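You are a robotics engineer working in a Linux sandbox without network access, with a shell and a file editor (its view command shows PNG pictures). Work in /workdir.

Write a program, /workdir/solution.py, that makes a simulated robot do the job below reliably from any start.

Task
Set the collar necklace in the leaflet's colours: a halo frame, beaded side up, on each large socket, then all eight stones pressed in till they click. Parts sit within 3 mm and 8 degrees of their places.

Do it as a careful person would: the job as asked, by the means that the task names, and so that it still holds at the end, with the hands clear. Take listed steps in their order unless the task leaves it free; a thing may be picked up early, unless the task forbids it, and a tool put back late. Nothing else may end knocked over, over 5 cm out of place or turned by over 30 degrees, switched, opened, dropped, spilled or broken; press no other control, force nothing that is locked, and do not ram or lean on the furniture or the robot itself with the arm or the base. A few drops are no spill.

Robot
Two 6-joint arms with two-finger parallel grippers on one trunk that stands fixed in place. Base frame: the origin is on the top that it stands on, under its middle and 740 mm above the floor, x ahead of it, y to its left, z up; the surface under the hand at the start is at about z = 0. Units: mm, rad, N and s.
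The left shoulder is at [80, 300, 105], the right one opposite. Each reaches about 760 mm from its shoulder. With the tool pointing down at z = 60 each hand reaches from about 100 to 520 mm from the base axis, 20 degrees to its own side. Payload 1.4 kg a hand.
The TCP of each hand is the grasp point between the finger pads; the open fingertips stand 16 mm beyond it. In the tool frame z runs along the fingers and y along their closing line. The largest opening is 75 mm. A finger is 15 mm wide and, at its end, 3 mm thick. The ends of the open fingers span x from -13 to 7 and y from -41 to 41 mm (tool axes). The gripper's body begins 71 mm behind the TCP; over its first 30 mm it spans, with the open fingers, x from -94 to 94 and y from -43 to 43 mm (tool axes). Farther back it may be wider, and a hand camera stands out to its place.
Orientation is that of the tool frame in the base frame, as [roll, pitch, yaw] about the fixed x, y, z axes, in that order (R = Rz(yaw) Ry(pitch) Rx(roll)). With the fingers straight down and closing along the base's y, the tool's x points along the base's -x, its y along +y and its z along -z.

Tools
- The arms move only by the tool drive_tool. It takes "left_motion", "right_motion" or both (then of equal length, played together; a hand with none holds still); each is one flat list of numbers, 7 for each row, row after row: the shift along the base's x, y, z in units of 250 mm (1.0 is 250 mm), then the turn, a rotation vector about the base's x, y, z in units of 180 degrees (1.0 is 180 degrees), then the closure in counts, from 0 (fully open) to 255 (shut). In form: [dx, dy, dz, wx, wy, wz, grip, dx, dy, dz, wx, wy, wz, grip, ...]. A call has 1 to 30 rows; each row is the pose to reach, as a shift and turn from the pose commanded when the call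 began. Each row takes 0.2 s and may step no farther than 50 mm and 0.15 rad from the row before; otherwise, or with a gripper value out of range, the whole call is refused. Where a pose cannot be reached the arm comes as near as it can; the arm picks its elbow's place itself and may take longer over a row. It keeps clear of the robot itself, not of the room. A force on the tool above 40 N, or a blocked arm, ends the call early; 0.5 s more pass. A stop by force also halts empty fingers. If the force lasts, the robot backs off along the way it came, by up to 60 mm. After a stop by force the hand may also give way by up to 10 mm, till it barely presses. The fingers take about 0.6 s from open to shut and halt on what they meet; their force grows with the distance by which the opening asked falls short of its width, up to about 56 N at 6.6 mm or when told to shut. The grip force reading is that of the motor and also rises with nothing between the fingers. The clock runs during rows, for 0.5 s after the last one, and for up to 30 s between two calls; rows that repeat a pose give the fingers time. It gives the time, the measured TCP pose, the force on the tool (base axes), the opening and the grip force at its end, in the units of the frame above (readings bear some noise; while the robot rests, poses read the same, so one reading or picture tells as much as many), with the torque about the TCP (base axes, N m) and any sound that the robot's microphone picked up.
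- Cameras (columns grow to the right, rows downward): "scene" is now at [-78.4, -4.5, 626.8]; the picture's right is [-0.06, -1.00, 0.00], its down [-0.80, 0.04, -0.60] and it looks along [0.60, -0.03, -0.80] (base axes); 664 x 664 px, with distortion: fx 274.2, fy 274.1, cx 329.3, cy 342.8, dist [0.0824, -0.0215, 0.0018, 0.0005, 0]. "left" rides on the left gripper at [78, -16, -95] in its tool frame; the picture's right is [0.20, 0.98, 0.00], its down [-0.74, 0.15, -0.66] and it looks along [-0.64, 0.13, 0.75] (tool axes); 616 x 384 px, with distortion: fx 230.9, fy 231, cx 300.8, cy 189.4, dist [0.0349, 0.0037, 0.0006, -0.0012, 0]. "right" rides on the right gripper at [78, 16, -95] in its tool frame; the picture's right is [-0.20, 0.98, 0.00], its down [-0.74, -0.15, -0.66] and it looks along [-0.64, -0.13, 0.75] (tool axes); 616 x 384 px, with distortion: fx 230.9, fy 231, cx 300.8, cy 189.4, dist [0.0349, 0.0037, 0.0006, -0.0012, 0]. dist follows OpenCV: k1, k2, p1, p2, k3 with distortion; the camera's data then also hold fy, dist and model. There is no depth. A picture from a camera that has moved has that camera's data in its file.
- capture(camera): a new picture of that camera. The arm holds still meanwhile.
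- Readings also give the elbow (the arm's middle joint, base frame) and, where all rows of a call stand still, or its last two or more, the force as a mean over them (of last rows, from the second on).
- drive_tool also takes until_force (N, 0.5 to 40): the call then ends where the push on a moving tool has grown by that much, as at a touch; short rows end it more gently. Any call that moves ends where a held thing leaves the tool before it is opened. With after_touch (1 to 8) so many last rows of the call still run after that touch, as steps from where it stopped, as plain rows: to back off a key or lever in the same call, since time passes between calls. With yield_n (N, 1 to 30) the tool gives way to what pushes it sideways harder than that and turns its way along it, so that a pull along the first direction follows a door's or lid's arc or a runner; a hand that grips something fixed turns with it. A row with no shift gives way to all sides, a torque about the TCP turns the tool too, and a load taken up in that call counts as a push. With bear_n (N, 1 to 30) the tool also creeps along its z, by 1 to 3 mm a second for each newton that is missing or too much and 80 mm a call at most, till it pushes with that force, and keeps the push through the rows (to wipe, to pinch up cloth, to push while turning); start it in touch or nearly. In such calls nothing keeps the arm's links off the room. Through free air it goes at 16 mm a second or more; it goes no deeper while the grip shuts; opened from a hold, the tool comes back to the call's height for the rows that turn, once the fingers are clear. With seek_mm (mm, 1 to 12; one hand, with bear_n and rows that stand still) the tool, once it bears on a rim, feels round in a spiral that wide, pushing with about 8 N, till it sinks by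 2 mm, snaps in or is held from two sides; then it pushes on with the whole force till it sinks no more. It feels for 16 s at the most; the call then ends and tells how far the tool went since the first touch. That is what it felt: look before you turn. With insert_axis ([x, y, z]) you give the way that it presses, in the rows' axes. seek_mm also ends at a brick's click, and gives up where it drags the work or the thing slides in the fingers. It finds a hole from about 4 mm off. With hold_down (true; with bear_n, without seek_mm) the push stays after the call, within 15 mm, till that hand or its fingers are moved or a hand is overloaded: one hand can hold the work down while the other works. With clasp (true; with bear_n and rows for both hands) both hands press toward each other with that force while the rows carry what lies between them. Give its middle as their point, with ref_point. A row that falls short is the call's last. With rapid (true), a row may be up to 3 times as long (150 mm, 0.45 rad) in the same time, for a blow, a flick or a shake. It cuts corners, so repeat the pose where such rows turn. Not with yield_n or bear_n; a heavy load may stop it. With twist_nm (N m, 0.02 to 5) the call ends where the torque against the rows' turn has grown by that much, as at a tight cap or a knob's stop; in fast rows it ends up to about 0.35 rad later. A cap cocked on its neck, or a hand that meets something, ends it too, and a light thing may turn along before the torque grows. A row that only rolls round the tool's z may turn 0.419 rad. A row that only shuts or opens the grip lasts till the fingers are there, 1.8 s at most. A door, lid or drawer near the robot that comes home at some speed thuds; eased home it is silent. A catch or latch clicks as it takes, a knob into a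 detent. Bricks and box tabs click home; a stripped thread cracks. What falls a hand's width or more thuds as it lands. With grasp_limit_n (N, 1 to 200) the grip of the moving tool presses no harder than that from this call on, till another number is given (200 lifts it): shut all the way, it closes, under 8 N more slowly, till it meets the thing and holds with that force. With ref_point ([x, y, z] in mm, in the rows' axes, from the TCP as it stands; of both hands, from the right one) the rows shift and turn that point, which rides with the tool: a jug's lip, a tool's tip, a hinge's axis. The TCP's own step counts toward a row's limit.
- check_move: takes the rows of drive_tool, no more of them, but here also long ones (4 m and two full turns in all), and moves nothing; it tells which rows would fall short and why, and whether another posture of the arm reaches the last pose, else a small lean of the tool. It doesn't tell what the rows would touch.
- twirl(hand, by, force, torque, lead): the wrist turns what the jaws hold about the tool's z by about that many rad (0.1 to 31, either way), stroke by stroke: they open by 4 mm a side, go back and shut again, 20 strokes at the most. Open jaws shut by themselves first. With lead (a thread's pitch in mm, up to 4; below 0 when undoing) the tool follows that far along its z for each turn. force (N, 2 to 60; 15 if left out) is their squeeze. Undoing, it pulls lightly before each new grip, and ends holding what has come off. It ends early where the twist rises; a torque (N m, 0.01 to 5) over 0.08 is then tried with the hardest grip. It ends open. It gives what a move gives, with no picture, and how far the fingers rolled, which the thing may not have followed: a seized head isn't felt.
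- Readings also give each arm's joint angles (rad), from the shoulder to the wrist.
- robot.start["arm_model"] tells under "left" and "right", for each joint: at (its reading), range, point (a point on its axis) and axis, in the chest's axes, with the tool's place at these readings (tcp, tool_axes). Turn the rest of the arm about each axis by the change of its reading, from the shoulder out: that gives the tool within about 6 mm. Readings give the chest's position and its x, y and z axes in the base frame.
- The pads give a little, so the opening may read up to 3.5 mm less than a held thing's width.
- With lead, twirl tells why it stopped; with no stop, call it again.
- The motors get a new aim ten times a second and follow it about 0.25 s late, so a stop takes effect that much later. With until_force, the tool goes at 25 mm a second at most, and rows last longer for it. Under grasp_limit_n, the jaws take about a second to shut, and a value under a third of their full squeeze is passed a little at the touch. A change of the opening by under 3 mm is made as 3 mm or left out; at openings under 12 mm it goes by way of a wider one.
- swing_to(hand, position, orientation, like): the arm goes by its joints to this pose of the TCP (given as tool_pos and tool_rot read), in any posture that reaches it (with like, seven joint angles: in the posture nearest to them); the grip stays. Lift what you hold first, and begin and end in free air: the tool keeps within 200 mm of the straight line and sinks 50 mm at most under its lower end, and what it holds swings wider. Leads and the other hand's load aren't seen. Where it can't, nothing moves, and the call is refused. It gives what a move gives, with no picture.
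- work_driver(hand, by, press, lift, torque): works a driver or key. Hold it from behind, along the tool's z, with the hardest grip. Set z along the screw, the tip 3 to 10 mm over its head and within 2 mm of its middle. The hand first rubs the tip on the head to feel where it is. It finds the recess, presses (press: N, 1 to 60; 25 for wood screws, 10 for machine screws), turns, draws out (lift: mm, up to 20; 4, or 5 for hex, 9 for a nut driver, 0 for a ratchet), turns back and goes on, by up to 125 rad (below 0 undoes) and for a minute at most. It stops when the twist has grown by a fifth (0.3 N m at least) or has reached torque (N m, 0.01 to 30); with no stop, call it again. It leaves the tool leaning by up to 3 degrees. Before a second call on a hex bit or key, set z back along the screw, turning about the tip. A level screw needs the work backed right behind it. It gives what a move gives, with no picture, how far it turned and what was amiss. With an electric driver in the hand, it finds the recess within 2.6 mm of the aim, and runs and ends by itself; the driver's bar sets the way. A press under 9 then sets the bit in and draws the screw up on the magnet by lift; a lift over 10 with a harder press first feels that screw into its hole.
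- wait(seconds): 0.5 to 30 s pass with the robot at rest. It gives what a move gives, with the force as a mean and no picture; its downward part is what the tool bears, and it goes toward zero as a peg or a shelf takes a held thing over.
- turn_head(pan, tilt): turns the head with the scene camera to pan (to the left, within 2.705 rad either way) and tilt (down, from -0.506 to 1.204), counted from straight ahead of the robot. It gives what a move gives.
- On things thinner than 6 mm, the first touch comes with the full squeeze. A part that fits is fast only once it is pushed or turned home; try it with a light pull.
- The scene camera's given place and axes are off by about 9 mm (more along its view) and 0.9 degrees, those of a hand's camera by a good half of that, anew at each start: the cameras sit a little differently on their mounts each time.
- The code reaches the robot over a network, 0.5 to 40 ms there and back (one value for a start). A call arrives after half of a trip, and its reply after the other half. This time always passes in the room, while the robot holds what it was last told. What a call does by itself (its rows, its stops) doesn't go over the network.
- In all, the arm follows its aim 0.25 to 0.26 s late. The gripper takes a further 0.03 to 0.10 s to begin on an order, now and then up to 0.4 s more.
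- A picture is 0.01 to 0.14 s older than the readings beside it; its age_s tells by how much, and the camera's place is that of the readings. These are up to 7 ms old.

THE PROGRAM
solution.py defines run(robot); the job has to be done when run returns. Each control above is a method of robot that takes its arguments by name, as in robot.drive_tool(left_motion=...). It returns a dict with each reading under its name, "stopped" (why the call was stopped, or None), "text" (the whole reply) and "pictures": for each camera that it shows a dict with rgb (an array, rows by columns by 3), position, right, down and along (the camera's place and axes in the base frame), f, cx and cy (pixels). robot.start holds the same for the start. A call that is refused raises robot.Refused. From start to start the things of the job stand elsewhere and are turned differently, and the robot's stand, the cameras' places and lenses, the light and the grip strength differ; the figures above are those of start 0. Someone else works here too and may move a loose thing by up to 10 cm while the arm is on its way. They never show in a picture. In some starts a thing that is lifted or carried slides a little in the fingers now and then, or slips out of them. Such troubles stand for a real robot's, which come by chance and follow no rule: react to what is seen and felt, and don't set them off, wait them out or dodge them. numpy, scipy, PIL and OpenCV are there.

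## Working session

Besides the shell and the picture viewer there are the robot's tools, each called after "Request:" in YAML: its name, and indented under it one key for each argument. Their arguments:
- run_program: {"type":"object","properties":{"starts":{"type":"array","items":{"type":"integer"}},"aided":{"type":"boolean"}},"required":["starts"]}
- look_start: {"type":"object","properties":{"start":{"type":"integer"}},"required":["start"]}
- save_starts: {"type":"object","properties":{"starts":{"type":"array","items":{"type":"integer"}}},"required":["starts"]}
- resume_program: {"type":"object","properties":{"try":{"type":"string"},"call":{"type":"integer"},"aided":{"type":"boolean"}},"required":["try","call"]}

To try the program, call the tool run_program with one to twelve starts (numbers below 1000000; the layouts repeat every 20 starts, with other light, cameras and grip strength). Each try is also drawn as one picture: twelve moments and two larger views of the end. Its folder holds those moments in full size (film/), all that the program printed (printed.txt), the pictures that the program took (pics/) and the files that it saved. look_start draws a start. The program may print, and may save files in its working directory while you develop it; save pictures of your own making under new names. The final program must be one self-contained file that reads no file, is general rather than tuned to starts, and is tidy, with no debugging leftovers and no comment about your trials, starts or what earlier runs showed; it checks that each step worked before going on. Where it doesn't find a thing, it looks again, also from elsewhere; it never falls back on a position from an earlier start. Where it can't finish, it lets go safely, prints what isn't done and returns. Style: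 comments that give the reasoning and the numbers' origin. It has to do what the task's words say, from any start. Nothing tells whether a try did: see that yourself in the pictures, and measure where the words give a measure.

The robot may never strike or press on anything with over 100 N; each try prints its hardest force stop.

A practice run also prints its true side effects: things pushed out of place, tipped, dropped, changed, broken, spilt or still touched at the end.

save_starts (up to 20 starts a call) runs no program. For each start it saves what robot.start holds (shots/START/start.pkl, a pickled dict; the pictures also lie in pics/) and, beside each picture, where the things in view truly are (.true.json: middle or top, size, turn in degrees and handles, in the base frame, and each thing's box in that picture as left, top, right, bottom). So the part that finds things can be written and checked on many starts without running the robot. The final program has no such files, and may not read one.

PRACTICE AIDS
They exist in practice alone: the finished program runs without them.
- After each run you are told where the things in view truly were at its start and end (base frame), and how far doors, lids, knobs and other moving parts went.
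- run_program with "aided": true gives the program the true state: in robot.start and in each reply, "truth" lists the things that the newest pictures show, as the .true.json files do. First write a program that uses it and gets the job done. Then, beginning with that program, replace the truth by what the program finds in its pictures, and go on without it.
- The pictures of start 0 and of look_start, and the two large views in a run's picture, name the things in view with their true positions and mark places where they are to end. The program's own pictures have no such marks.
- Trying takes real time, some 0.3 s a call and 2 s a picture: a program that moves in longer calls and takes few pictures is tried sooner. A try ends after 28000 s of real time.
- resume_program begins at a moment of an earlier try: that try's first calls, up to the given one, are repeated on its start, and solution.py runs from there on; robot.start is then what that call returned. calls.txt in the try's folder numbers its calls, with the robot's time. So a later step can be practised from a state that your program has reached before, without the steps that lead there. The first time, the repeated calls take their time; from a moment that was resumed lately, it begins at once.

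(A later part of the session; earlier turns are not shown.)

```bash
cd /workdir; cat src/30_arm.py
```

```text
# ---------------------------------------------------------------- the arms

JOINTS = [0, 1, 3, 4, 5, 6]          # the third of the seven readings is no joint
# Half widths of the joints' friction: a joint stays put till its order is that far ahead.
FRICTION = np.array([0.22, 0.85, 0.25, 0.2, 0.4, 0.3]) * DEG
STIFFNESS = np.array([80, 80, 80, 40, 10, 10]) * 1000.0    # N mm per rad, from pushes on the table
PLAY = 0.17 * DEG                    # half the play between a motor and its link

# What the readings don't tell about an arm, learnt from every picture of the board.
OFFSET, BASE, SLACK, SAG, WRIST, STRAY = (slice(0, 6), slice(6, 9), slice(9, 15), slice(15, 18),
                                          slice(18, 24), slice(24, 30))
DOUBT = np.r_[np.array([3, 2, 2, 2, 2, 2]) * DEG, 12, 12, 1.5, [0.08 * DEG] * 6, [0.3 * DEG] * 3,
              [0.7] * 3, [0.3 * DEG] * 3, [0.06 * DEG] * 6]


class Arm:
    """One arm. Its poses are those of the true tool in the board's frame."""

    def __init__(self, robot, side, board):
        self.robot, self.side = robot, side
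        start = robot.start
        model = start["arm_model"][side]
        chest = pose(np.transpose(start["chest axes"]), start["chest position"])
        self.zero = np.array(model["at"])[JOINTS]
        self.limits = np.array(model["range"])[JOINTS]
        self.axes = unit(np.array(model["axis"])[JOINTS] @ chest[:3, :3].T)
        self.pivots = apply(chest, np.array(model["point"])[JOINTS])
        self.home = chest @ pose(Rotation.from_matrix(np.transpose(model["tool_axes"])).as_matrix(), model["tcp"])
        self.forget(board)
        self.slack = np.zeros(6)
        self.q, self.grip, self.clicks = self.zero, 0, 0
        self.read(start)
        self.order = self.q.copy()       # the motors' aim, counted from the middle of their friction

        view = View(start["pictures"][side])
        self.mount = np.linalg.inv(self.chain(self.q)[0]) @ view.T
        self.mount, self.mount_edges = fit_mount([view], [self.opening], self.mount)

    # -- where it is

    def forget(self, board):
        """Begin to learn afresh, with the board at that pose in the base frame."""
        self.to_board = np.linalg.inv(board)
        self.foot = apply(self.to_board, self.pivots[0]) * [1, 1, 0]
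        self.state, self.spread = np.zeros(len(DOUBT)), np.diag(DOUBT ** 2)
        self.state[SLACK.start] = -PLAY

    def chain(self, q):
        """The tool's pose in the base frame by the arm model, its Jacobian and the joints' places."""
        T, axes, pivots = np.eye(4), [], []
        for axis, pivot, angle in zip(self.axes, self.pivots, q - self.zero):
            axes.append(T[:3, :3] @ axis)
            pivots.append(apply(T, pivot))
            turn = rot(axis * angle)
            T = T @ pose(turn, pivot - turn @ pivot)
        T, axes, pivots = T @ self.home, np.array(axes), np.array(pivots)
        return T, np.r_[np.cross(axes, T[:3, 3] - pivots).T, axes.T], pivots

    def true(self, q, slack=None):
        """The tool's true pose at readings q, and its derivatives by the state and by q."""
        x, slack = self.state, self.slack if slack is None else slack
        T, _, pivots = self.chain(q)
        # The hand's weight bends the three pitch joints by its lever about each.
        hand = (T[:3, 3] + pivots[5]) / 2
        lever = np.cross(hand - pivots[1:4], -UP) @ rot((q[0] - self.zero[0]) * UP) @ self.axes[1] / 300
        T, J, _ = self.chain(q + x[OFFSET] + x[STRAY] + x[SLACK] * slack + np.r_[0, x[SAG] * lever, 0, 0])
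        T = self.to_board @ T @ nudge(np.eye(4), x[WRIST])
        T[:3, 3] += x[BASE]
        J = np.kron(np.eye(2), self.to_board[:3, :3]) @ J
        H = np.c_[J, np.eye(6)[:, :3], J * slack, J[:, 1:4] * lever, np.kron(np.eye(2), T[:3, :3]), J]
        return T, H, J

    @property
    def tool(self):
        return self.true(self.q)[0]

    def read(self, reply):
        """Take in a reply's readings. The pose is read more finely than the joints, so use both."""
        self.reply = reply
        self.opening = reply[self.side + "_grip_width"]
        self.clicks += any(word in str(reply.get("heard")) for word in ("snap", "click"))
        q = np.array(reply[self.side + "_joint angles"])[JOINTS]
        T, J, _ = self.chain(q)
        told = pose(Rotation.from_euler("xyz", reply[self.side + "_tool_rot"]).as_matrix(),
                    reply[self.side + "_tool_pos"])
        weight = 1 / np.array([0.2, 0.2, 0.2, 0.001, 0.001, 0.001])
        A = J * weight[:, None]
        q = q + np.linalg.solve(A.T @ A + np.eye(6) / 0.001 ** 2, A.T @ (gap(told, T) * weight))
        moved, self.q = q - self.q, q
        self.slack = np.clip(self.slack + moved / PLAY, -1, 1)
        # The stray part of a joint's error is drawn anew as the joint moves.
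        keep = np.ones(len(DOUBT))
        keep[STRAY] = 0.9 * np.exp(-np.abs(moved) / (2 * DEG))
        self.state *= keep
        self.spread = self.spread * np.outer(keep, keep) + np.diag((1 - keep ** 2) * DOUBT ** 2)

    def doubt(self):
        """Covariance of the tool's pose."""
        H = self.true(self.q)[1]
        return H @ self.spread @ H.T

    @property
    def untaught(self):
        return np.trace(self.doubt()[:3, :3]) > 6 ** 2

    def learn(self, seen, covariance):
        """Kalman update by a picture: the tool's pose and covariance after the fit to its edges."""
        before = self.state.copy()
        for _ in range(3):
            T, H, _ = self.true(self.q)
            prior = H @ self.spread @ H.T
            gain = self.spread @ H.T @ np.linalg.inv(prior)
            self.state = before + gain @ (gap(seen, T) + H @ (self.state - before))
        self.spread = self.spread - gain @ (prior - covariance) @ gain.T
        self.spread = (self.spread + self.spread.T) / 2

    def solve(self, goal, seed=None):
        """Joint readings that put the tool at goal, or None where they lie out of range."""
        if seed is None:
            # Start from the elbow-up posture, turned towards the goal and rolled to its yaw.
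            aim = np.linalg.inv(self.to_board) @ goal
            to_wrist = apply(aim, (-44, 0, -165)) - self.pivots[0]
            bearing = np.arctan2(to_wrist[1], to_wrist[0])
            yaw = np.arctan2(-aim[0, 1], aim[1, 1])
            seed = np.r_[bearing, 0.55, 1.2, 1.4, np.pi / 2, (bearing - yaw + np.pi) % (2 * np.pi) - np.pi]
        q = np.array(seed, float)
        for _ in range(25):
            T, _, J = self.true(q, np.clip(self.slack + (q - self.q) / PLAY, -1, 1))
            step = np.linalg.lstsq(J, gap(goal, T), rcond=None)[0]
            q += step * min(1, 0.5 / max(np.abs(step).max(), 1e-9))
            if np.abs(step).max() < 3e-4:
                return q if self.room(q) > 0 else None
        return None

    def room(self, q):
        """The least way from q to a joint's limit, less what friction takes."""
        return (np.minimum(q - self.limits[:, 0], self.limits[:, 1] - q) - FRICTION - 0.7 * DEG).min()

    def hide(self, view, links):
        """Blank the first so many links in a view; each fits into a box of 110 mm."""
        T, _, pivots = self.chain(self.q + self.state[OFFSET])
        joints = np.r_[[self.foot], apply(self.to_board, np.r_[pivots[1:5], [T[:3, 3]]])]
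        for ends in list(zip(joints, joints[1:]))[:links]:
            view.blank(np.concatenate([end + 55 * CUBE for end in ends]))

    def capture(self):
        view = View(self.robot.capture(camera=self.side)["pictures"][self.side])
        view.T = self.mount
        hide_hand(view, self.opening)
        view.T = self.tool @ self.mount
        return view

    # -- moving

    def send(self, orders, opening=None, **options):
        """Send rows given as joint orders; gives the reply."""
        if opening is not None:
            self.grip = int(round(np.clip(255 * (1 - opening / 75), 0, 255)))
        steps = [self.order]
        for order in orders:
            # A row may span 50 mm and 0.15 rad; a longer one is cut up.
            stride = gap(self.chain(order)[0], self.chain(steps[-1])[0])
            count = int(max(norm(stride[:3]) / 42, norm(stride[3:]) / 0.13)) + 1
            steps += list(np.linspace(steps[-1], order, count + 1)[1:])
        for first in range(1, len(steps), 30):
            origin, rows = self.chain(self.order)[0], []
            for step in steps[first:first + 30]:
                twist = gap(self.chain(step)[0], origin)
                rows += [*map(float, twist[:3] / 250), *map(float, twist[3:] / np.pi), self.grip]
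            self.read(self.robot.drive_tool(**{self.side + "_motion": rows}, **options))
            self.order = step
            if self.reply["stopped"]:
                break
        return self.reply

    def follow(self, path, opening=None):
        """Take the joints along path, each order ahead of its joint by the friction."""
        path, first = np.array(path), self.q
        steps = np.diff(np.r_[[first], path], axis=0)
        moving = np.abs(path - first).max(0) > 0.03 * DEG
        way = np.sign(steps) * moving
        for i in range(1, len(way)):
            way[i] = np.where(np.abs(steps[i]) > 1e-5, way[i], way[i - 1])
        orders = list(path + way * FRICTION)
        reply = self.send(orders + orders[-1:], opening)
        event('follow',side=self.side,first=first,goal=path[-1],q=self.q,way=way[-1],last=self.slack,free=True,n=len(path))  #dbg
        self.settle(first, way[-1], reply["stopped"] is None)
        return reply

    def settle(self, first, way, whole):
        """After a move through free air, tell from the readings where the orders stand.

        A joint that moved trails its order by about the friction, so no error can pile up, whatever
        a stop has done to the order. Joints land some 0.2 degrees at random, so a short move's
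        lesson is taken only in part.
        """
        moved = np.abs(self.q - first)
        lead = np.clip(self.order - self.q, -FRICTION, FRICTION)
        lead = np.where((moved > 0.12 * DEG) & (way != 0), way * FRICTION, lead) * whole
        trust = np.where(moved > 2 * DEG, 0.75, 0.45) if whole else 1.0
        self.order += trust * (self.q + lead - self.order)

    def line(self, first, last, pace):
        """Joint path that takes the fingertips straight from first to last, softly at both ends."""
        here, goal = self.true(first)[0], self.true(last)[0]
        start, end = apply(here, TIP), apply(goal, TIP)
        length = max(norm(end - start) / pace, norm(gap(goal, here)[3:]) / 0.08, np.abs(last - first).max() / 0.09)
        count = int(np.ceil(length)) + (length > 1)
        path = []
        for share in np.arange(1, count) / count:
            share = 0.6 * share + 0.4 * share * share * (3 - 2 * share)
            # The joints' even way gives the turn, so the wrist never rolls through its limit.
            even = first + share * (last - first)
            T, tip = self.true(even)[0], start + share * (end - start)
            q = self.solve(placed(T[:3, :3], tip), even)
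            if q is None:
                # Round the arm's own foot: keep to the joints' way, but at the line's height.
                q = self.solve(placed(T[:3, :3], np.r_[apply(T, TIP)[:2], tip[2]]), even)
            path.append(even if q is None else q)
        return path + [last]

    def route(self, goals, pace):
        """Joint path through the poses in straight lines, at pace mm a row; None if out of reach."""
        path = [self.q]
        for goal in goals:
            near = norm(gap(goal, self.true(path[-1])[0])[3:]) < 0.3
            end = self.solve(goal, path[-1] if near else None)
            if end is None:
                return None
            path += self.line(path[-1], end, pace)
        return path[1:]

    def play(self, path, opening=None):
        if path is None:
            raise Trouble(f"the {self.side} hand can't reach where it should go")
        stopped = self.follow(path, opening)["stopped"]
        if stopped:
            raise Trouble(f"the {self.side} hand was stopped: {stopped}")

    def move(self, goal, opening=None, pace=12.0):
        self.play(self.route([goal], pace), opening)

    def levers(self, point):
        """How a point of the tool moves with each joint (mm per rad, a column for each)."""
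        T, _, J = self.true(self.q)
        return J[:3] + np.cross(J[3:].T, apply(T, point) - T[:3, 3]).T

    def trim(self, point, miss):
        """Shift a point of the tool by a few mm at most.

        Every joint that moves sticks and slips by some 0.3 degrees, so only base, shoulder and
        wrist pitch are used, and only those that have something to do. The steps add up on the
        orders till a stuck joint breaks loose.
        """
        levers, step = self.levers(point), np.zeros(6)
        step[[0, 1, 3]] = np.linalg.solve(levers[:, [0, 1, 3]], miss)
        step *= 0.8 * (np.abs(step) * norm(levers.T) > [0.25, 0.4, 0, 0.25, 0, 0])
        way = np.sign(step)
        order = self.order + step + way * np.maximum(0.5 * FRICTION - (self.order - self.q) * way, 0)
        self.send([np.clip(order, self.q - FRICTION - 1.5 * DEG, self.q + FRICTION + 1.5 * DEG)] * 2)

    def lower(self, point, depth):
        """Let the tool sink by the shoulder alone. What stops it is pushed by some 0.7 N for each mm left."""
        order, end = self.order.copy(), self.q[1] + FRICTION[1] - depth / self.levers(point)[2, 1]
        orders = [np.r_[order[0], shoulder, order[2:]] for shoulder in np.linspace(order[1], end, 5)[1:]]
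        self.send(orders + orders[-1:])

    def press(self, point, forces):
        """Push straight down at a point of the tool, harder by steps, till something clicks; then ease off."""
        rest, give, clicks = self.q, -self.levers(point)[2] / STIFFNESS, self.clicks
        for force in forces:
            order = rest + force * give + [0, FRICTION[1], 0, 0, 0, 0]
            stopped = self.send([(self.order + order) / 2, order, order])["stopped"]
            note('press',force,self.reply.get('heard'),apply(self.tool,point),self.reply[self.side+'_contact_force'],stopped)  #dbg
            if stopped or self.clicks > clicks:
                break
        self.send([(self.order + self.q) / 2, self.q, self.q])

    def open(self, opening):
        self.send([self.order] * 4, opening)

    def close(self):
        """Shut the fingers slowly till they touch, so as not to knock the part askew, and then hard."""
        self.send([self.order] * 8, 0, grasp_limit_n=6)
        note('soft',self.opening)  #dbg
        self.send([self.order] * 4, 0, grasp_limit_n=200)
```

```bash
cd /workdir; cat src/45_parts.py src/47_leaflet.py
```

```text
# ------------------------------------------------------- measuring the parts

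@dataclass(frozen=True)
class Shape:
    """A round part. Its origin is the middle of its rim's top face."""
    name: str
    radius: float
    rim: float            # height of the rim that the fingers take
    inner: float          # radius of a stone's dome or a frame's hole
    dome: float           # height over the origin
    foot: float           # depth under the origin: a stone's stud, a frame's underside
    stud: float           # the stud's radius
    rests: tuple          # tilts (degrees) of its axis at which it lies still on level ground

    def hull(self):
        rings = [(self.radius, 0), (self.radius, -self.rim), (0.65 * self.radius, -self.rim),
                 (self.stud, -self.foot), (0.6 * self.inner, 0.8 * self.dome), (0.2 * self.inner, self.dome)]
        return np.concatenate([r * heading(np.arange(12) * np.pi / 6) + z * UP for r, z in rings])


# A stone rests on its stud, on stud and rim, on its rim or on its dome.
FRAME = Shape("frame", 15.0, 2.4, 6.3, 0.0, 2.4, 0.0, (0,))
LARGE = Shape("large stone", 10.1, 4.7, 8.8, 4.2, 8.9, 2.1, (0, 24, 90, 171))
MINI = Shape("mini stone", 6.55, 4.7, 5.7, 2.9, 8.75, 1.4, (0, 35, 90, 171))

# The kit's colours as log(R / G) and log(B / G), which shade leaves alone.
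PALETTE = {"teal": (-1.5, -0.05), "pink": (1.15, 0.7), "purple": (0.6, 1.3), "red": (1.5, 0.15),
           "white": (0.0, 0.0), "gold": (0.27, -1.0), "black": (0.0, 0.05)}
STONES = {"teal": LARGE, "pink": LARGE, "purple": LARGE, "red": MINI}


def chroma(rgb):
    level = np.log(np.maximum(rgb, 0) + 8)
    return level[..., [0, 2]] - level[..., 1:2]


def depth_of(rgb, colour):
    """How far rgb lies from grey towards that colour; under 0 once it is 34 degrees off that hue."""
    c, hue = chroma(rgb), unit(PALETTE[colour])
    return c @ hue - 1.5 * np.abs(c @ [-hue[1], hue[0]])


def likeness(rgb, colour, full=None):
    """1 where rgb has that colour to 2/3 of its full depth, falling to 0 at a fifth of it."""
    return np.clip(depth_of(rgb, colour) / (full or norm(PALETTE[colour])) * 2.2 - 0.45, 0, 1)


@dataclass(eq=False)
class Part:
    shape: Shape
    colour: str           # None while a stone lies on its face
    centre: np.ndarray
    axis: np.ndarray
    score: float = 0.0

    def moved(self, T):
        return replace(self, centre=apply(T, self.centre), axis=T[:3, :3] @ self.axis)

    @property
    def middle(self):
        """The middle of the rim, where the fingers take it."""
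        return self.centre - self.shape.rim / 2 * self.axis

    @property
    def foot(self):
        return self.centre - self.shape.foot * self.axis

    @property
    def across(self):
        return np.linalg.svd(self.axis[None])[2][1:]

    @property
    def hull(self):
        return self.centre + self.shape.hull() @ np.r_[self.across, [self.axis]]

    @property
    def top(self):
        return self.hull[:, 2].max()

    def rested(self, tilt, floor):
        """The part as it would rest on floor with that tilt."""
        axis = np.sin(tilt) * unit(self.axis * [1, 1, 0] + 1e-9) + np.cos(tilt) * UP
        part = replace(self, centre=self.middle + self.shape.rim / 2 * axis, axis=axis)
        part.centre[2] += floor - part.hull[:, 2].min()
        return part

    def __str__(self):
        return f"{self.colour or 'overturned'} {self.shape.name}"


class Patch:
    """What a view shows round a point, squarely and in mm, ready to score outlines on."""
    HALF, PITCH = 24.0, 0.3

    def __init__(self, view, middle):
        self.eye, self.range = view.eye, norm(middle - view.eye)
        self.ahead = unit(middle - view.eye)
        side = unit(np.cross(self.ahead, view.T[:3, 1]))
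        self.plane = np.array([side, np.cross(self.ahead, side)])
        span = np.arange(-self.HALF, self.HALF, self.PITCH)
        uv = view.project(middle + np.stack(np.meshgrid(span, span), -1) @ self.plane)
        self.rgb = np.maximum(view.sample(uv, how=cv2.INTER_CUBIC), 0)
        self.clear = view.sample(uv, view.clear, cv2.INTER_NEAREST).astype(np.float32)
        self.pixel = self.range / view.focal[0]          # mm
        self.maps = {}

    def soften(self, image, width):
        return cv2.GaussianBlur(image.astype(np.float32), (0, 0), max(width, 0.05) / self.PITCH)

    def tint(self, colour):
        """The share of that colour in each pixel.

        Shade and sheen take up to half of a dome's colour, so it is judged by the deepest that the
        patch's middle shows. Blur mixes evenly, so the edge lies at half of the level next to it.
        """
        middle = self.rgb[55:-55, 55:-55]
        like = likeness(self.rgb, colour, max(np.percentile(depth_of(middle, colour), 75), 0.4 * norm(PALETTE[colour])))
        own = (self.rgb * like[..., None] ** 3).sum((0, 1)) / ((like ** 3).sum() + 1e-3)
        channel = own - own.mean()
        share = self.rgb @ channel - np.abs(self.rgb @ np.cross(channel, unit([1, 1, 1])))
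        share = np.maximum(share / (channel @ channel + 100), 0)
        near = cv2.getStructuringElement(cv2.MORPH_ELLIPSE, (11, 11))
        share /= np.maximum(self.soften(cv2.dilate(share, near), 0.6), 0.35)
        return np.minimum(share, 1) * self.soften(cv2.dilate(like, np.ones((9, 9))), 0.3)

    def slopes(self, colour, blur):
        """The picture's gradient tensor, the gradient of its likeness to colour, and where it is clear."""
        if (colour, blur) not in self.maps:
            gx, gy = np.gradient(self.soften(np.log(self.rgb + 12), 0.4 * self.pixel),
                                 self.PITCH / self.pixel, axis=(1, 0))
            tensor = np.stack([gx * gx, gx * gy, gy * gy], -1).mean(2)
            # Faint and glaring edges should count alike: 4 % a pixel gives half of the full score.
            peak = self.soften(cv2.dilate(tensor[..., 0] + tensor[..., 2], np.ones((7, 7))), 0.6)
            tensor = self.soften(tensor / (peak + 0.04 ** 2)[..., None], blur)
            width = np.hypot(blur, 0.6 * self.pixel)
            like = self.soften(self.tint(colour), np.hypot(blur, 0.3 * self.pixel)) if colour else 0 * self.clear
            fall = np.gradient(-2.5 * width * like, self.PITCH, axis=(1, 0))
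            self.maps[colour, blur] = tensor, np.dstack([*fall, self.clear]).astype(np.float32)
        return self.maps[colour, blur]

    def shifts(self, doubt):
        """The two likeliest shifts that show in this picture, for a place with that doubt along each axis."""
        spread = self.plane * np.square(doubt)
        return np.linalg.solve(np.linalg.cholesky(spread @ self.plane.T), spread)

    def spot(self, points):
        """The patch's cells that show points."""
        sight = points - self.eye
        where = sight @ self.plane.T * self.range / (sight @ self.ahead)[..., None]
        return ((where + self.HALF) / self.PITCH).astype(np.float32).reshape(1, -1, 2)

    def colours(self, points):
        cells = self.spot(points)
        return cv2.remap(self.rgb, cells, None, cv2.INTER_LINEAR)[0][
            cv2.remap(self.clear, cells, None, cv2.INTER_NEAREST)[0] > 0]

    def blotch(self, point):
        """How much darker than its surroundings the darkest place within 2 mm of point is."""
        level = np.log(self.rgb.mean(2) + 12)
        dark = self.soften(level, 1.2) - self.soften(level, 0.35 * self.pixel)
        dark = cv2.dilate(dark * self.clear, cv2.getStructuringElement(cv2.MORPH_ELLIPSE, (13, 13)))
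        return cv2.remap(dark, self.spot(point), None, cv2.INTER_LINEAR)[0, 0]

    def outline(self, shape, coloured, centres, axes, count=20):
        """For many poses at once: the part's rings as points, normals and visible lengths.

        The rings are the dome's (or hole's) edge, the rim's upper and lower edge, and the stud.
        Each shows as an ellipse, drawn with y along the part's axis.
        """
        sight = centres - self.eye
        scale = self.range / (sight @ self.ahead)
        cos = -(axes * unit(sight)).sum(1)[:, None]
        sin, flat = np.sqrt(np.maximum(1 - cos ** 2, 0)), np.abs(cos)
        ey = unit((axes + cos * unit(sight)) @ self.plane.T + 1e-6)
        ex = ey[:, ::-1] * [1, -1]
        angle = (np.arange(count) + 0.5) * 2 * np.pi / count
        c, s = np.cos(angle), np.sin(angle)
        above, upper = cos > 0, s > 0
        bulge = np.hypot(shape.inner * cos, shape.dome * sin)
        rings = [(shape.inner, np.where(upper, bulge, shape.inner * flat), 0),
                 (shape.radius, shape.radius * flat, 0),
                 (shape.radius, shape.radius * flat, -shape.rim * sin),
                 (shape.stud, shape.stud, (1.5 - shape.foot) * sin)]
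        x, y, nx, ny = (np.stack(np.broadcast_arrays(*column, cos), 1)[:, :-1] for column in
                        zip(*[(a * c, b * s + shift, b * c, a * s + 1e-6) for a, b, shift in rings]))
        length = np.hypot(nx, ny)

        def within(k, a, b, shift):
            return (x[:, k] / a) ** 2 + ((y[:, k] - shift) / np.maximum(b, 1e-3)) ** 2 < 1

        # A white dome's edge runs into its bezel's, so it counts only where it stands out.
        # The rim mirrors the ground, so its far edge is faint, and it counts only clear of the near one.
        far = 0.7 * np.minimum(np.abs(ny[:, 1]) / length[:, 1] * shape.rim * sin / (2.5 * self.pixel), 1)
        seen = [above & (coloured or shape is FRAME) | upper & ~within(0, *rings[1]),
                np.where(above, ~(upper & within(1, shape.inner, bulge, 0)), upper * far),
                np.where(above, ~upper * far, 1),
                ~above | ~upper & ~within(3, *rings[2])]
        ex, ey = ex[:, None, None], ey[:, None, None]
        points = (sight @ self.plane.T)[:, None, None] + x[..., None] * ex + y[..., None] * ey
        normals = (nx[..., None] * ex + ny[..., None] * ey) / length[..., None]
        weights = length * np.stack(np.broadcast_arrays(*seen), 1) / (count * shape.radius)
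        return points * scale[:, None, None, None], normals, weights

    def score(self, shape, colour, centres, axes, blur=0.0):
        """How well the edges bear out each pose: about 0.7 for each clear ring, under 0 for none."""
        points, normals, weights = self.outline(shape, bool(colour), centres, axes)
        grid = ((points + self.HALF) / self.PITCH).astype(np.float32).reshape(len(centres), -1, 2)
        (xx, xy, yy), (gx, gy, clear) = (
            np.moveaxis(cv2.remap(image, grid, None, cv2.INTER_LINEAR).reshape(*weights.shape, 3), -1, 0)
            for image in self.slopes(colour, blur))
        nx, ny = np.moveaxis(normals, -1, 0)
        edge = xx * nx * nx + 2 * xy * nx * ny + yy * ny * ny - 0.15
        edge[:, 3] = 2 * ((xx + yy)[:, 3] - 0.2)      # a stud glints in all directions
        if colour:
            edge[:, 0] = 2 * ((gx * nx + gy * ny)[:, 0] - 0.25)
        return (edge * weights * clear).sum((1, 2))


def fit_part(part, patches, shifts, turns=(), ground=None, rounds=12):
    """Refine a part's pose on the patches by drawing ever closer samples round the best ones.

    shifts (mm) and turns (rotation vectors) are the ways in which the pose may be off, each as long
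    as its doubt. Given the ground, the part has to rest on it.
    """
    rng = np.random.default_rng(0)
    colour = part.colour if part.colour in STONES else None
    weights = np.array([patch.pixel for patch in patches]) ** -1.0
    weights /= weights.sum()
    ways = np.array([(*shift, 0, 0, 0) for shift in shifts] + [(0, 0, 0, *turn) for turn in turns])
    mean, root = np.zeros(len(ways)), np.eye(len(ways))
    hull = part.hull - part.centre

    def judge(samples, blur):
        twists = samples @ ways
        turned = Rotation.from_rotvec(twists[:, 3:]).as_matrix()
        axes = turned @ part.axis
        # Turn about the part's middle, whose place the pictures tell best.
        centres = part.centre + twists[:, :3] + (axes - part.axis) * part.shape.rim / 3
        score = sum(w * patch.score(part.shape, colour, centres, axes, blur) for w, patch in zip(weights, patches))
        if ground:
            points = centres[:, None] + hull @ turned.transpose(0, 2, 1)
            sunk = (ground.support(points) - points[..., 2]).max(1)
            afloat = (points[..., 2] - ground.height(points, 1)).min(1)
            score -= 0.06 * np.clip(np.maximum(sunk, afloat) - 0.5, 0, 3)
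        return score, centres, axes

    for _ in range(rounds):
        draws = rng.normal(size=(12 * len(ways), len(ways))) @ root.T
        samples = mean + np.r_[draws, -draws]
        blur = 0.9 if norm((root.T @ ways[:, :3]).ravel()) > 2.2 else 0.0
        score = judge(samples, blur)[0] - 0.003 * (samples ** 2).sum(1)
        best = samples[np.argsort(-score)[:3 * len(ways) + 1]]
        # The spread is taken about the old mean, so that it stays wide while the mean still moves.
        root = np.linalg.cholesky(0.7 * (best - mean).T @ (best - mean) / len(best) + 0.1 * root @ root.T)
        mean = best[:2 * len(ways)].mean(0)
    score, centres, axes = judge(mean[None], 0.0)
    return Part(part.shape, part.colour, centres[0], axes[0], score[0])


def ring_points(part, radii, z=0.0):
    circle = heading(np.arange(24) * np.pi / 12)[:, :2] @ part.across
    return np.concatenate([part.centre + z * part.axis + r * circle for r in radii])


def best_views(views, point, count=4):
    """The nearest views that show point and a good part of its surroundings."""
    around = point + np.r_[[np.zeros(3)], 7 * heading(np.arange(6.0))]
    shown = [v for v in views if v.placed and v.sees(around).sum() >= 6]
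    shown.sort(key=lambda v: norm(v.eye - point))
    return [v for v in shown[:count] if norm(v.eye - point) < 1.8 * norm(shown[0].eye - point)]


def recognise_frame(views, point, ground):
    """The frame near point, if there is one. Gold and black both lack the blue of all that they lie on."""
    views = best_views(views, point)
    if not views:
        return None
    patches = [Patch(v, point) for v in views]
    frame = fit_part(Part(FRAME, "black", point, UP), patches, np.diag([2, 2, 1.5]), 0.15 * LEVEL, ground)
    ring, outside = ([p.colours(ring_points(frame, radii)) for p in patches] for radii in ((9, 11, 13), (18, 19)))
    pairs = [(a, b) for a, b in zip(ring, outside) if min(len(a), len(b)) > 20]
    if not pairs:
        return None
    lack = np.median([np.log((np.median(b[:, 2]) + 8) / (np.median(a[:, 2]) + 8)) for a, b in pairs])
    hue = np.median([np.median(chroma(a), 0) for a, _ in pairs], 0)
    frame.colour = min(("gold", "black"), key=lambda name: norm(hue - PALETTE[name]))
    note('frame?',frame.centre,frame.score,lack,hue)  #dbg
    return frame if frame.score > 0.12 and lack > 0.15 and norm(hue - PALETTE[frame.colour]) < 0.6 else None


def recognise_stone(views, point, ground):
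    """The stone that explains the pictures near point best, in any attitude; its score tells how well."""
    views = best_views(views, point)
    if not views:
        return None
    patches = [Patch(v, point) for v in views]
    disc = point + np.concatenate([r * heading(np.arange(12) * np.pi / 6) for r in (1.5, 3, 4.5, 6)])
    pixels = np.concatenate([p.colours(disc) for p in patches])
    shares = {name: likeness(pixels, name).mean() for name in STONES}
    colour = max(shares, key=shares.get)
    kinds = [(STONES[colour], colour)] if shares[colour] > 0.12 else [(MINI, "white"), (LARGE, None)]

    def checked(stone):
        """Lower the score for what outlines don't tell.

        Dome and back look much alike. But a white dome is smooth (blotches under 5 %), whereas a
        back has no colour, and its stud makes a blotch of 10 % and more.
        """
        faults = []
        for patch in patches:
            if patch.ahead @ stone.axis < -0.5 and stone.colour == "white":
                faults.append(3 * (patch.blotch(stone.centre + 1.5 * stone.axis) - 0.05))
            elif patch.ahead @ stone.axis > 0.6:
                back = patch.colours(ring_points(stone, (3.5, 4.5), -stone.shape.rim))
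                faults.append(max(8 * (0.09 - patch.blotch(stone.foot + 2.5 * stone.axis)),
                                  likeness(back, colour).sum() / max(len(back), 1)))
        stone.score -= max(np.mean(faults or [0]), 0) + 0.3 * (stone.colour is None and stone.axis[2] > 0)
        return stone

    def best(stones, count=1):
        return sorted(stones, key=lambda stone: -stone.score)[:count]

    fits = []
    for shape, name in kinds:
        for tilt, count in ((0, 1), (45, 6), (95, 8), (180, 1))[0 if name else 2:]:
            axes = [rot(heading(a) * tilt * DEG) @ UP for a in np.arange(count) * 2 * np.pi / count]
            guesses = [Part(shape, name, point + 2 * axis, axis) for axis in axes]
            guesses = [fit_part(g, patches, 2.2 * np.eye(3), 0.3 * g.across, ground, 4) for g in guesses]
            fits += [checked(fit_part(g, patches, np.eye(3), 0.2 * g.across, ground, 9))
                     for g in best(guesses, 2 if name else 1)]
    # On level ground the way in which a stone can rest tells its height and tilt better than the pictures.
    rests = []
    for free in best(fits, 3):
        for floor in set(ground.support(free.middle + 1.5 * heading(np.arange(6.0)))):
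            for tilt in free.shape.rests:
                if abs(tilt * DEG - tilt_of(free.axis)) < 25 * DEG:
                    stone = checked(fit_part(free.rested(tilt * DEG, floor), patches, LEVEL,
                                             [(0.3 if tilt < 120 else 1.5) * UP], ground, 8))
                    hull = stone.hull
                    if tilt == 0 or (ground.height(hull, 1) < np.maximum(hull[:, 2] - 1, floor + 0.1)).all():
                        rests.append(replace(stone, score=stone.score * (1.1 if 0 < tilt < 60 else 1.25)))
    stone = best(fits + rests)[0]
    if stone.colour not in STONES:
        # A white dome and a stone's silver back are grey and light, unlike the mat, the table and the robot.
        body = np.concatenate([p.colours(ring_points(stone, (1, 2.5, 4), -1.0)) for p in patches])
        pale = ((norm(chroma(body)) < 0.3) & (body.mean(1) > 50)).sum() / max(len(body), 1)
        note('pale',pale,np.median(body,0))  #dbg
        stone.score -= max(0.7 - pale, 0)
    if stone.colour == "white" and stone.axis[2] < -0.3:
        stone.colour = None
    return stone


def hints(views, ground, low, high):
    """Places between the corners low and high that may hold a frame or a stone, likeliest first.

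    The views are laid over each other at the parts' heights. A frame shows as a ring without blue,
    a stone by its colour or by edges where the board and the collar have none.
    """
    xs, ys = (np.arange(a - 20, b + 20, 1.5) for a, b in zip(low, high))
    grid = np.stack(np.broadcast_arrays(xs[:, None], ys[None], 0.0), -1)
    layers = np.array([3.0, 8.0, 12.0, 16.5, 20.5])
    total, weights = np.zeros((len(layers), *grid.shape[:2], 2)), np.zeros((len(layers), *grid.shape[:2], 1))
    known = ground.edges()
    for view in views:
        if not view.placed:
            continue
        level = np.log(view.rgb + 12)
        slope = np.array(np.gradient(cv2.GaussianBlur(level, (0, 0), 0.7), axis=(0, 1)))
        energy = (slope ** 2).sum(0).mean(2)
        energy /= energy + 0.05 ** 2
        plain = view.clear.copy()
        uv = np.round(view.project(known)).astype(int)
        uv = uv[((uv >= 0) & (uv < plain.shape[::-1])).all(1)]
        plain[uv[:, 1], uv[:, 0]] = 0
        colour = np.max([likeness(view.rgb, name) for name in STONES], 0)
        marks = np.dstack([energy * cv2.erode(plain, np.ones((5, 5), np.uint8)) + colour,
                           level[..., 2], view.clear]).astype(np.float32)
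        for k, z in enumerate(layers):
            seen = view.sample(view.project(grid + z * UP), marks)
            weight = (seen[..., 2:] > 0.99) * (150 / norm(grid + z * UP - view.eye))[..., None] ** 4
            total[k] += weight * seen[..., :2]
            weights[k] += weight
    fused, floor = total / (weights + 1e-9), ground.support(grid)
    radius = norm(np.mgrid[-14:15, -14:15].T) * 1.5

    def mean(image, inner, outer):
        kernel = (radius >= inner) & (radius < outer)
        return cv2.filter2D(image, -1, kernel / kernel.sum())

    def peaks(responses, height, least):
        layer = np.abs(layers[:, None, None] - floor - height).argmin(0)
        response = np.take_along_axis(np.array(responses), layer[None], 0)[0] * ground.open(grid)
        cells = np.argwhere((response == cv2.dilate(response, np.ones((9, 9)))) & (response > least))
        found = [(response[i, j], np.array([xs[i], ys[j], floor[i, j] + height])) for i, j in cells]
        return sorted((pair for pair in found if (pair[1][:2] >= low).all() and (pair[1][:2] <= high).all()),
                      key=lambda pair: -pair[0])

    return (peaks([(mean(f[..., 1], 17, 21) - mean(f[..., 1], 8, 14)) * (cv2.erode(w[..., 0], np.ones((29, 29))) > 0)
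                   for f, w in zip(fused, weights)], 2.5, 0.15),
            peaks([mean(f[..., 0], 0, 7.5) - 0.5 * mean(f[..., 0], 13, 18) for f in fused], 7.0, 0.06))


# ------------------------------------------------------- reading the leaflet

LEAFLET = pose(rot([0, LEAFLET_LEAN - np.pi / 2, 0]), (LEAFLET_X, 0, 0))     # its x runs up the page
PANEL = np.array([70.0, -135.0, 0.0])       # the last panel, "from above", is at the lower right


def read_leaflet(view):
    """The colours of the five frames and of the eight stones, by socket; None if they don't show."""
    pitch = 0.75
    xs, ys = (c + np.arange(-110, 110, pitch) for c in PANEL[:2])
    page = np.stack(np.broadcast_arrays(xs[:, None], ys[None], 0.0), -1)
    uv = view.project(apply(LEAFLET, page))
    rgb, valid = view.sample(uv), view.sample(uv, view.clear, cv2.INTER_NEAREST) > 0
    ink = -contrast(rgb[..., 1], valid, 14)

    def match(scale):
        def shape(points):
            plate = on_collar(points / scale)
            border = on_collar(points / scale, 9) & ~plate
            return plate / plate.sum() - border / border.sum()

        return (*best_match(ink, valid, shape, xs, ys, 140 * scale, [0.0], border=60), scale)

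    place, fit, scale = max(map(match, np.arange(0.48, 0.63, 0.01)), key=lambda m: m[1])

    def colour(centre, radii):
        points = (centre + np.concatenate([r * heading(np.arange(20) * np.pi / 10) for r in radii])) * [1, 1, 0]
        points = apply(LEAFLET @ flat_pose(*place), points * scale)
        return np.median(view.sample(view.project(points)), 0) if view.sees(points).mean() > 0.8 else np.nan * UP

    # The paper inside the neck ring gives the light's colour. Print is some 30 % paler than the parts.
    paper = colour(np.array([-20.0, 0, 0]), (10, 20, 30))
    light = paper / paper[1]
    domes = np.array([chroma(colour(s, (1, 2.5) if k >= 5 else (2, 5)) / light) for k, s in enumerate(SOCKETS)])
    rings = np.array([chroma(colour(s, (12, 13, 14)) / light) for s in SOCKETS[:5]])
    note('leaflet',place,fit,scale,domes.ravel(),rings.ravel())  #dbg
    if fit < 0.12 or np.isnan(domes).any() or np.isnan(rings).any():
        return None
    sizes = [[name for name in STONES if STONES[name] is LARGE]] * 5 + [["red", "white"]] * 3
    stones = [min(names, key=lambda name: norm(hue - 0.7 * np.array(PALETTE[name])))
              for hue, names in zip(domes, sizes)]
    # Blur gives a ring a tenth of its stone's colour. Apart from that, the printed gold lacks
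    # 15 to 35 % of blue and the black under 7 %.
    lack = (0.1 * domes[:5] - rings)[:, 1]
    return ["gold" if value > 0.11 else "black" for value in lack], stones
```

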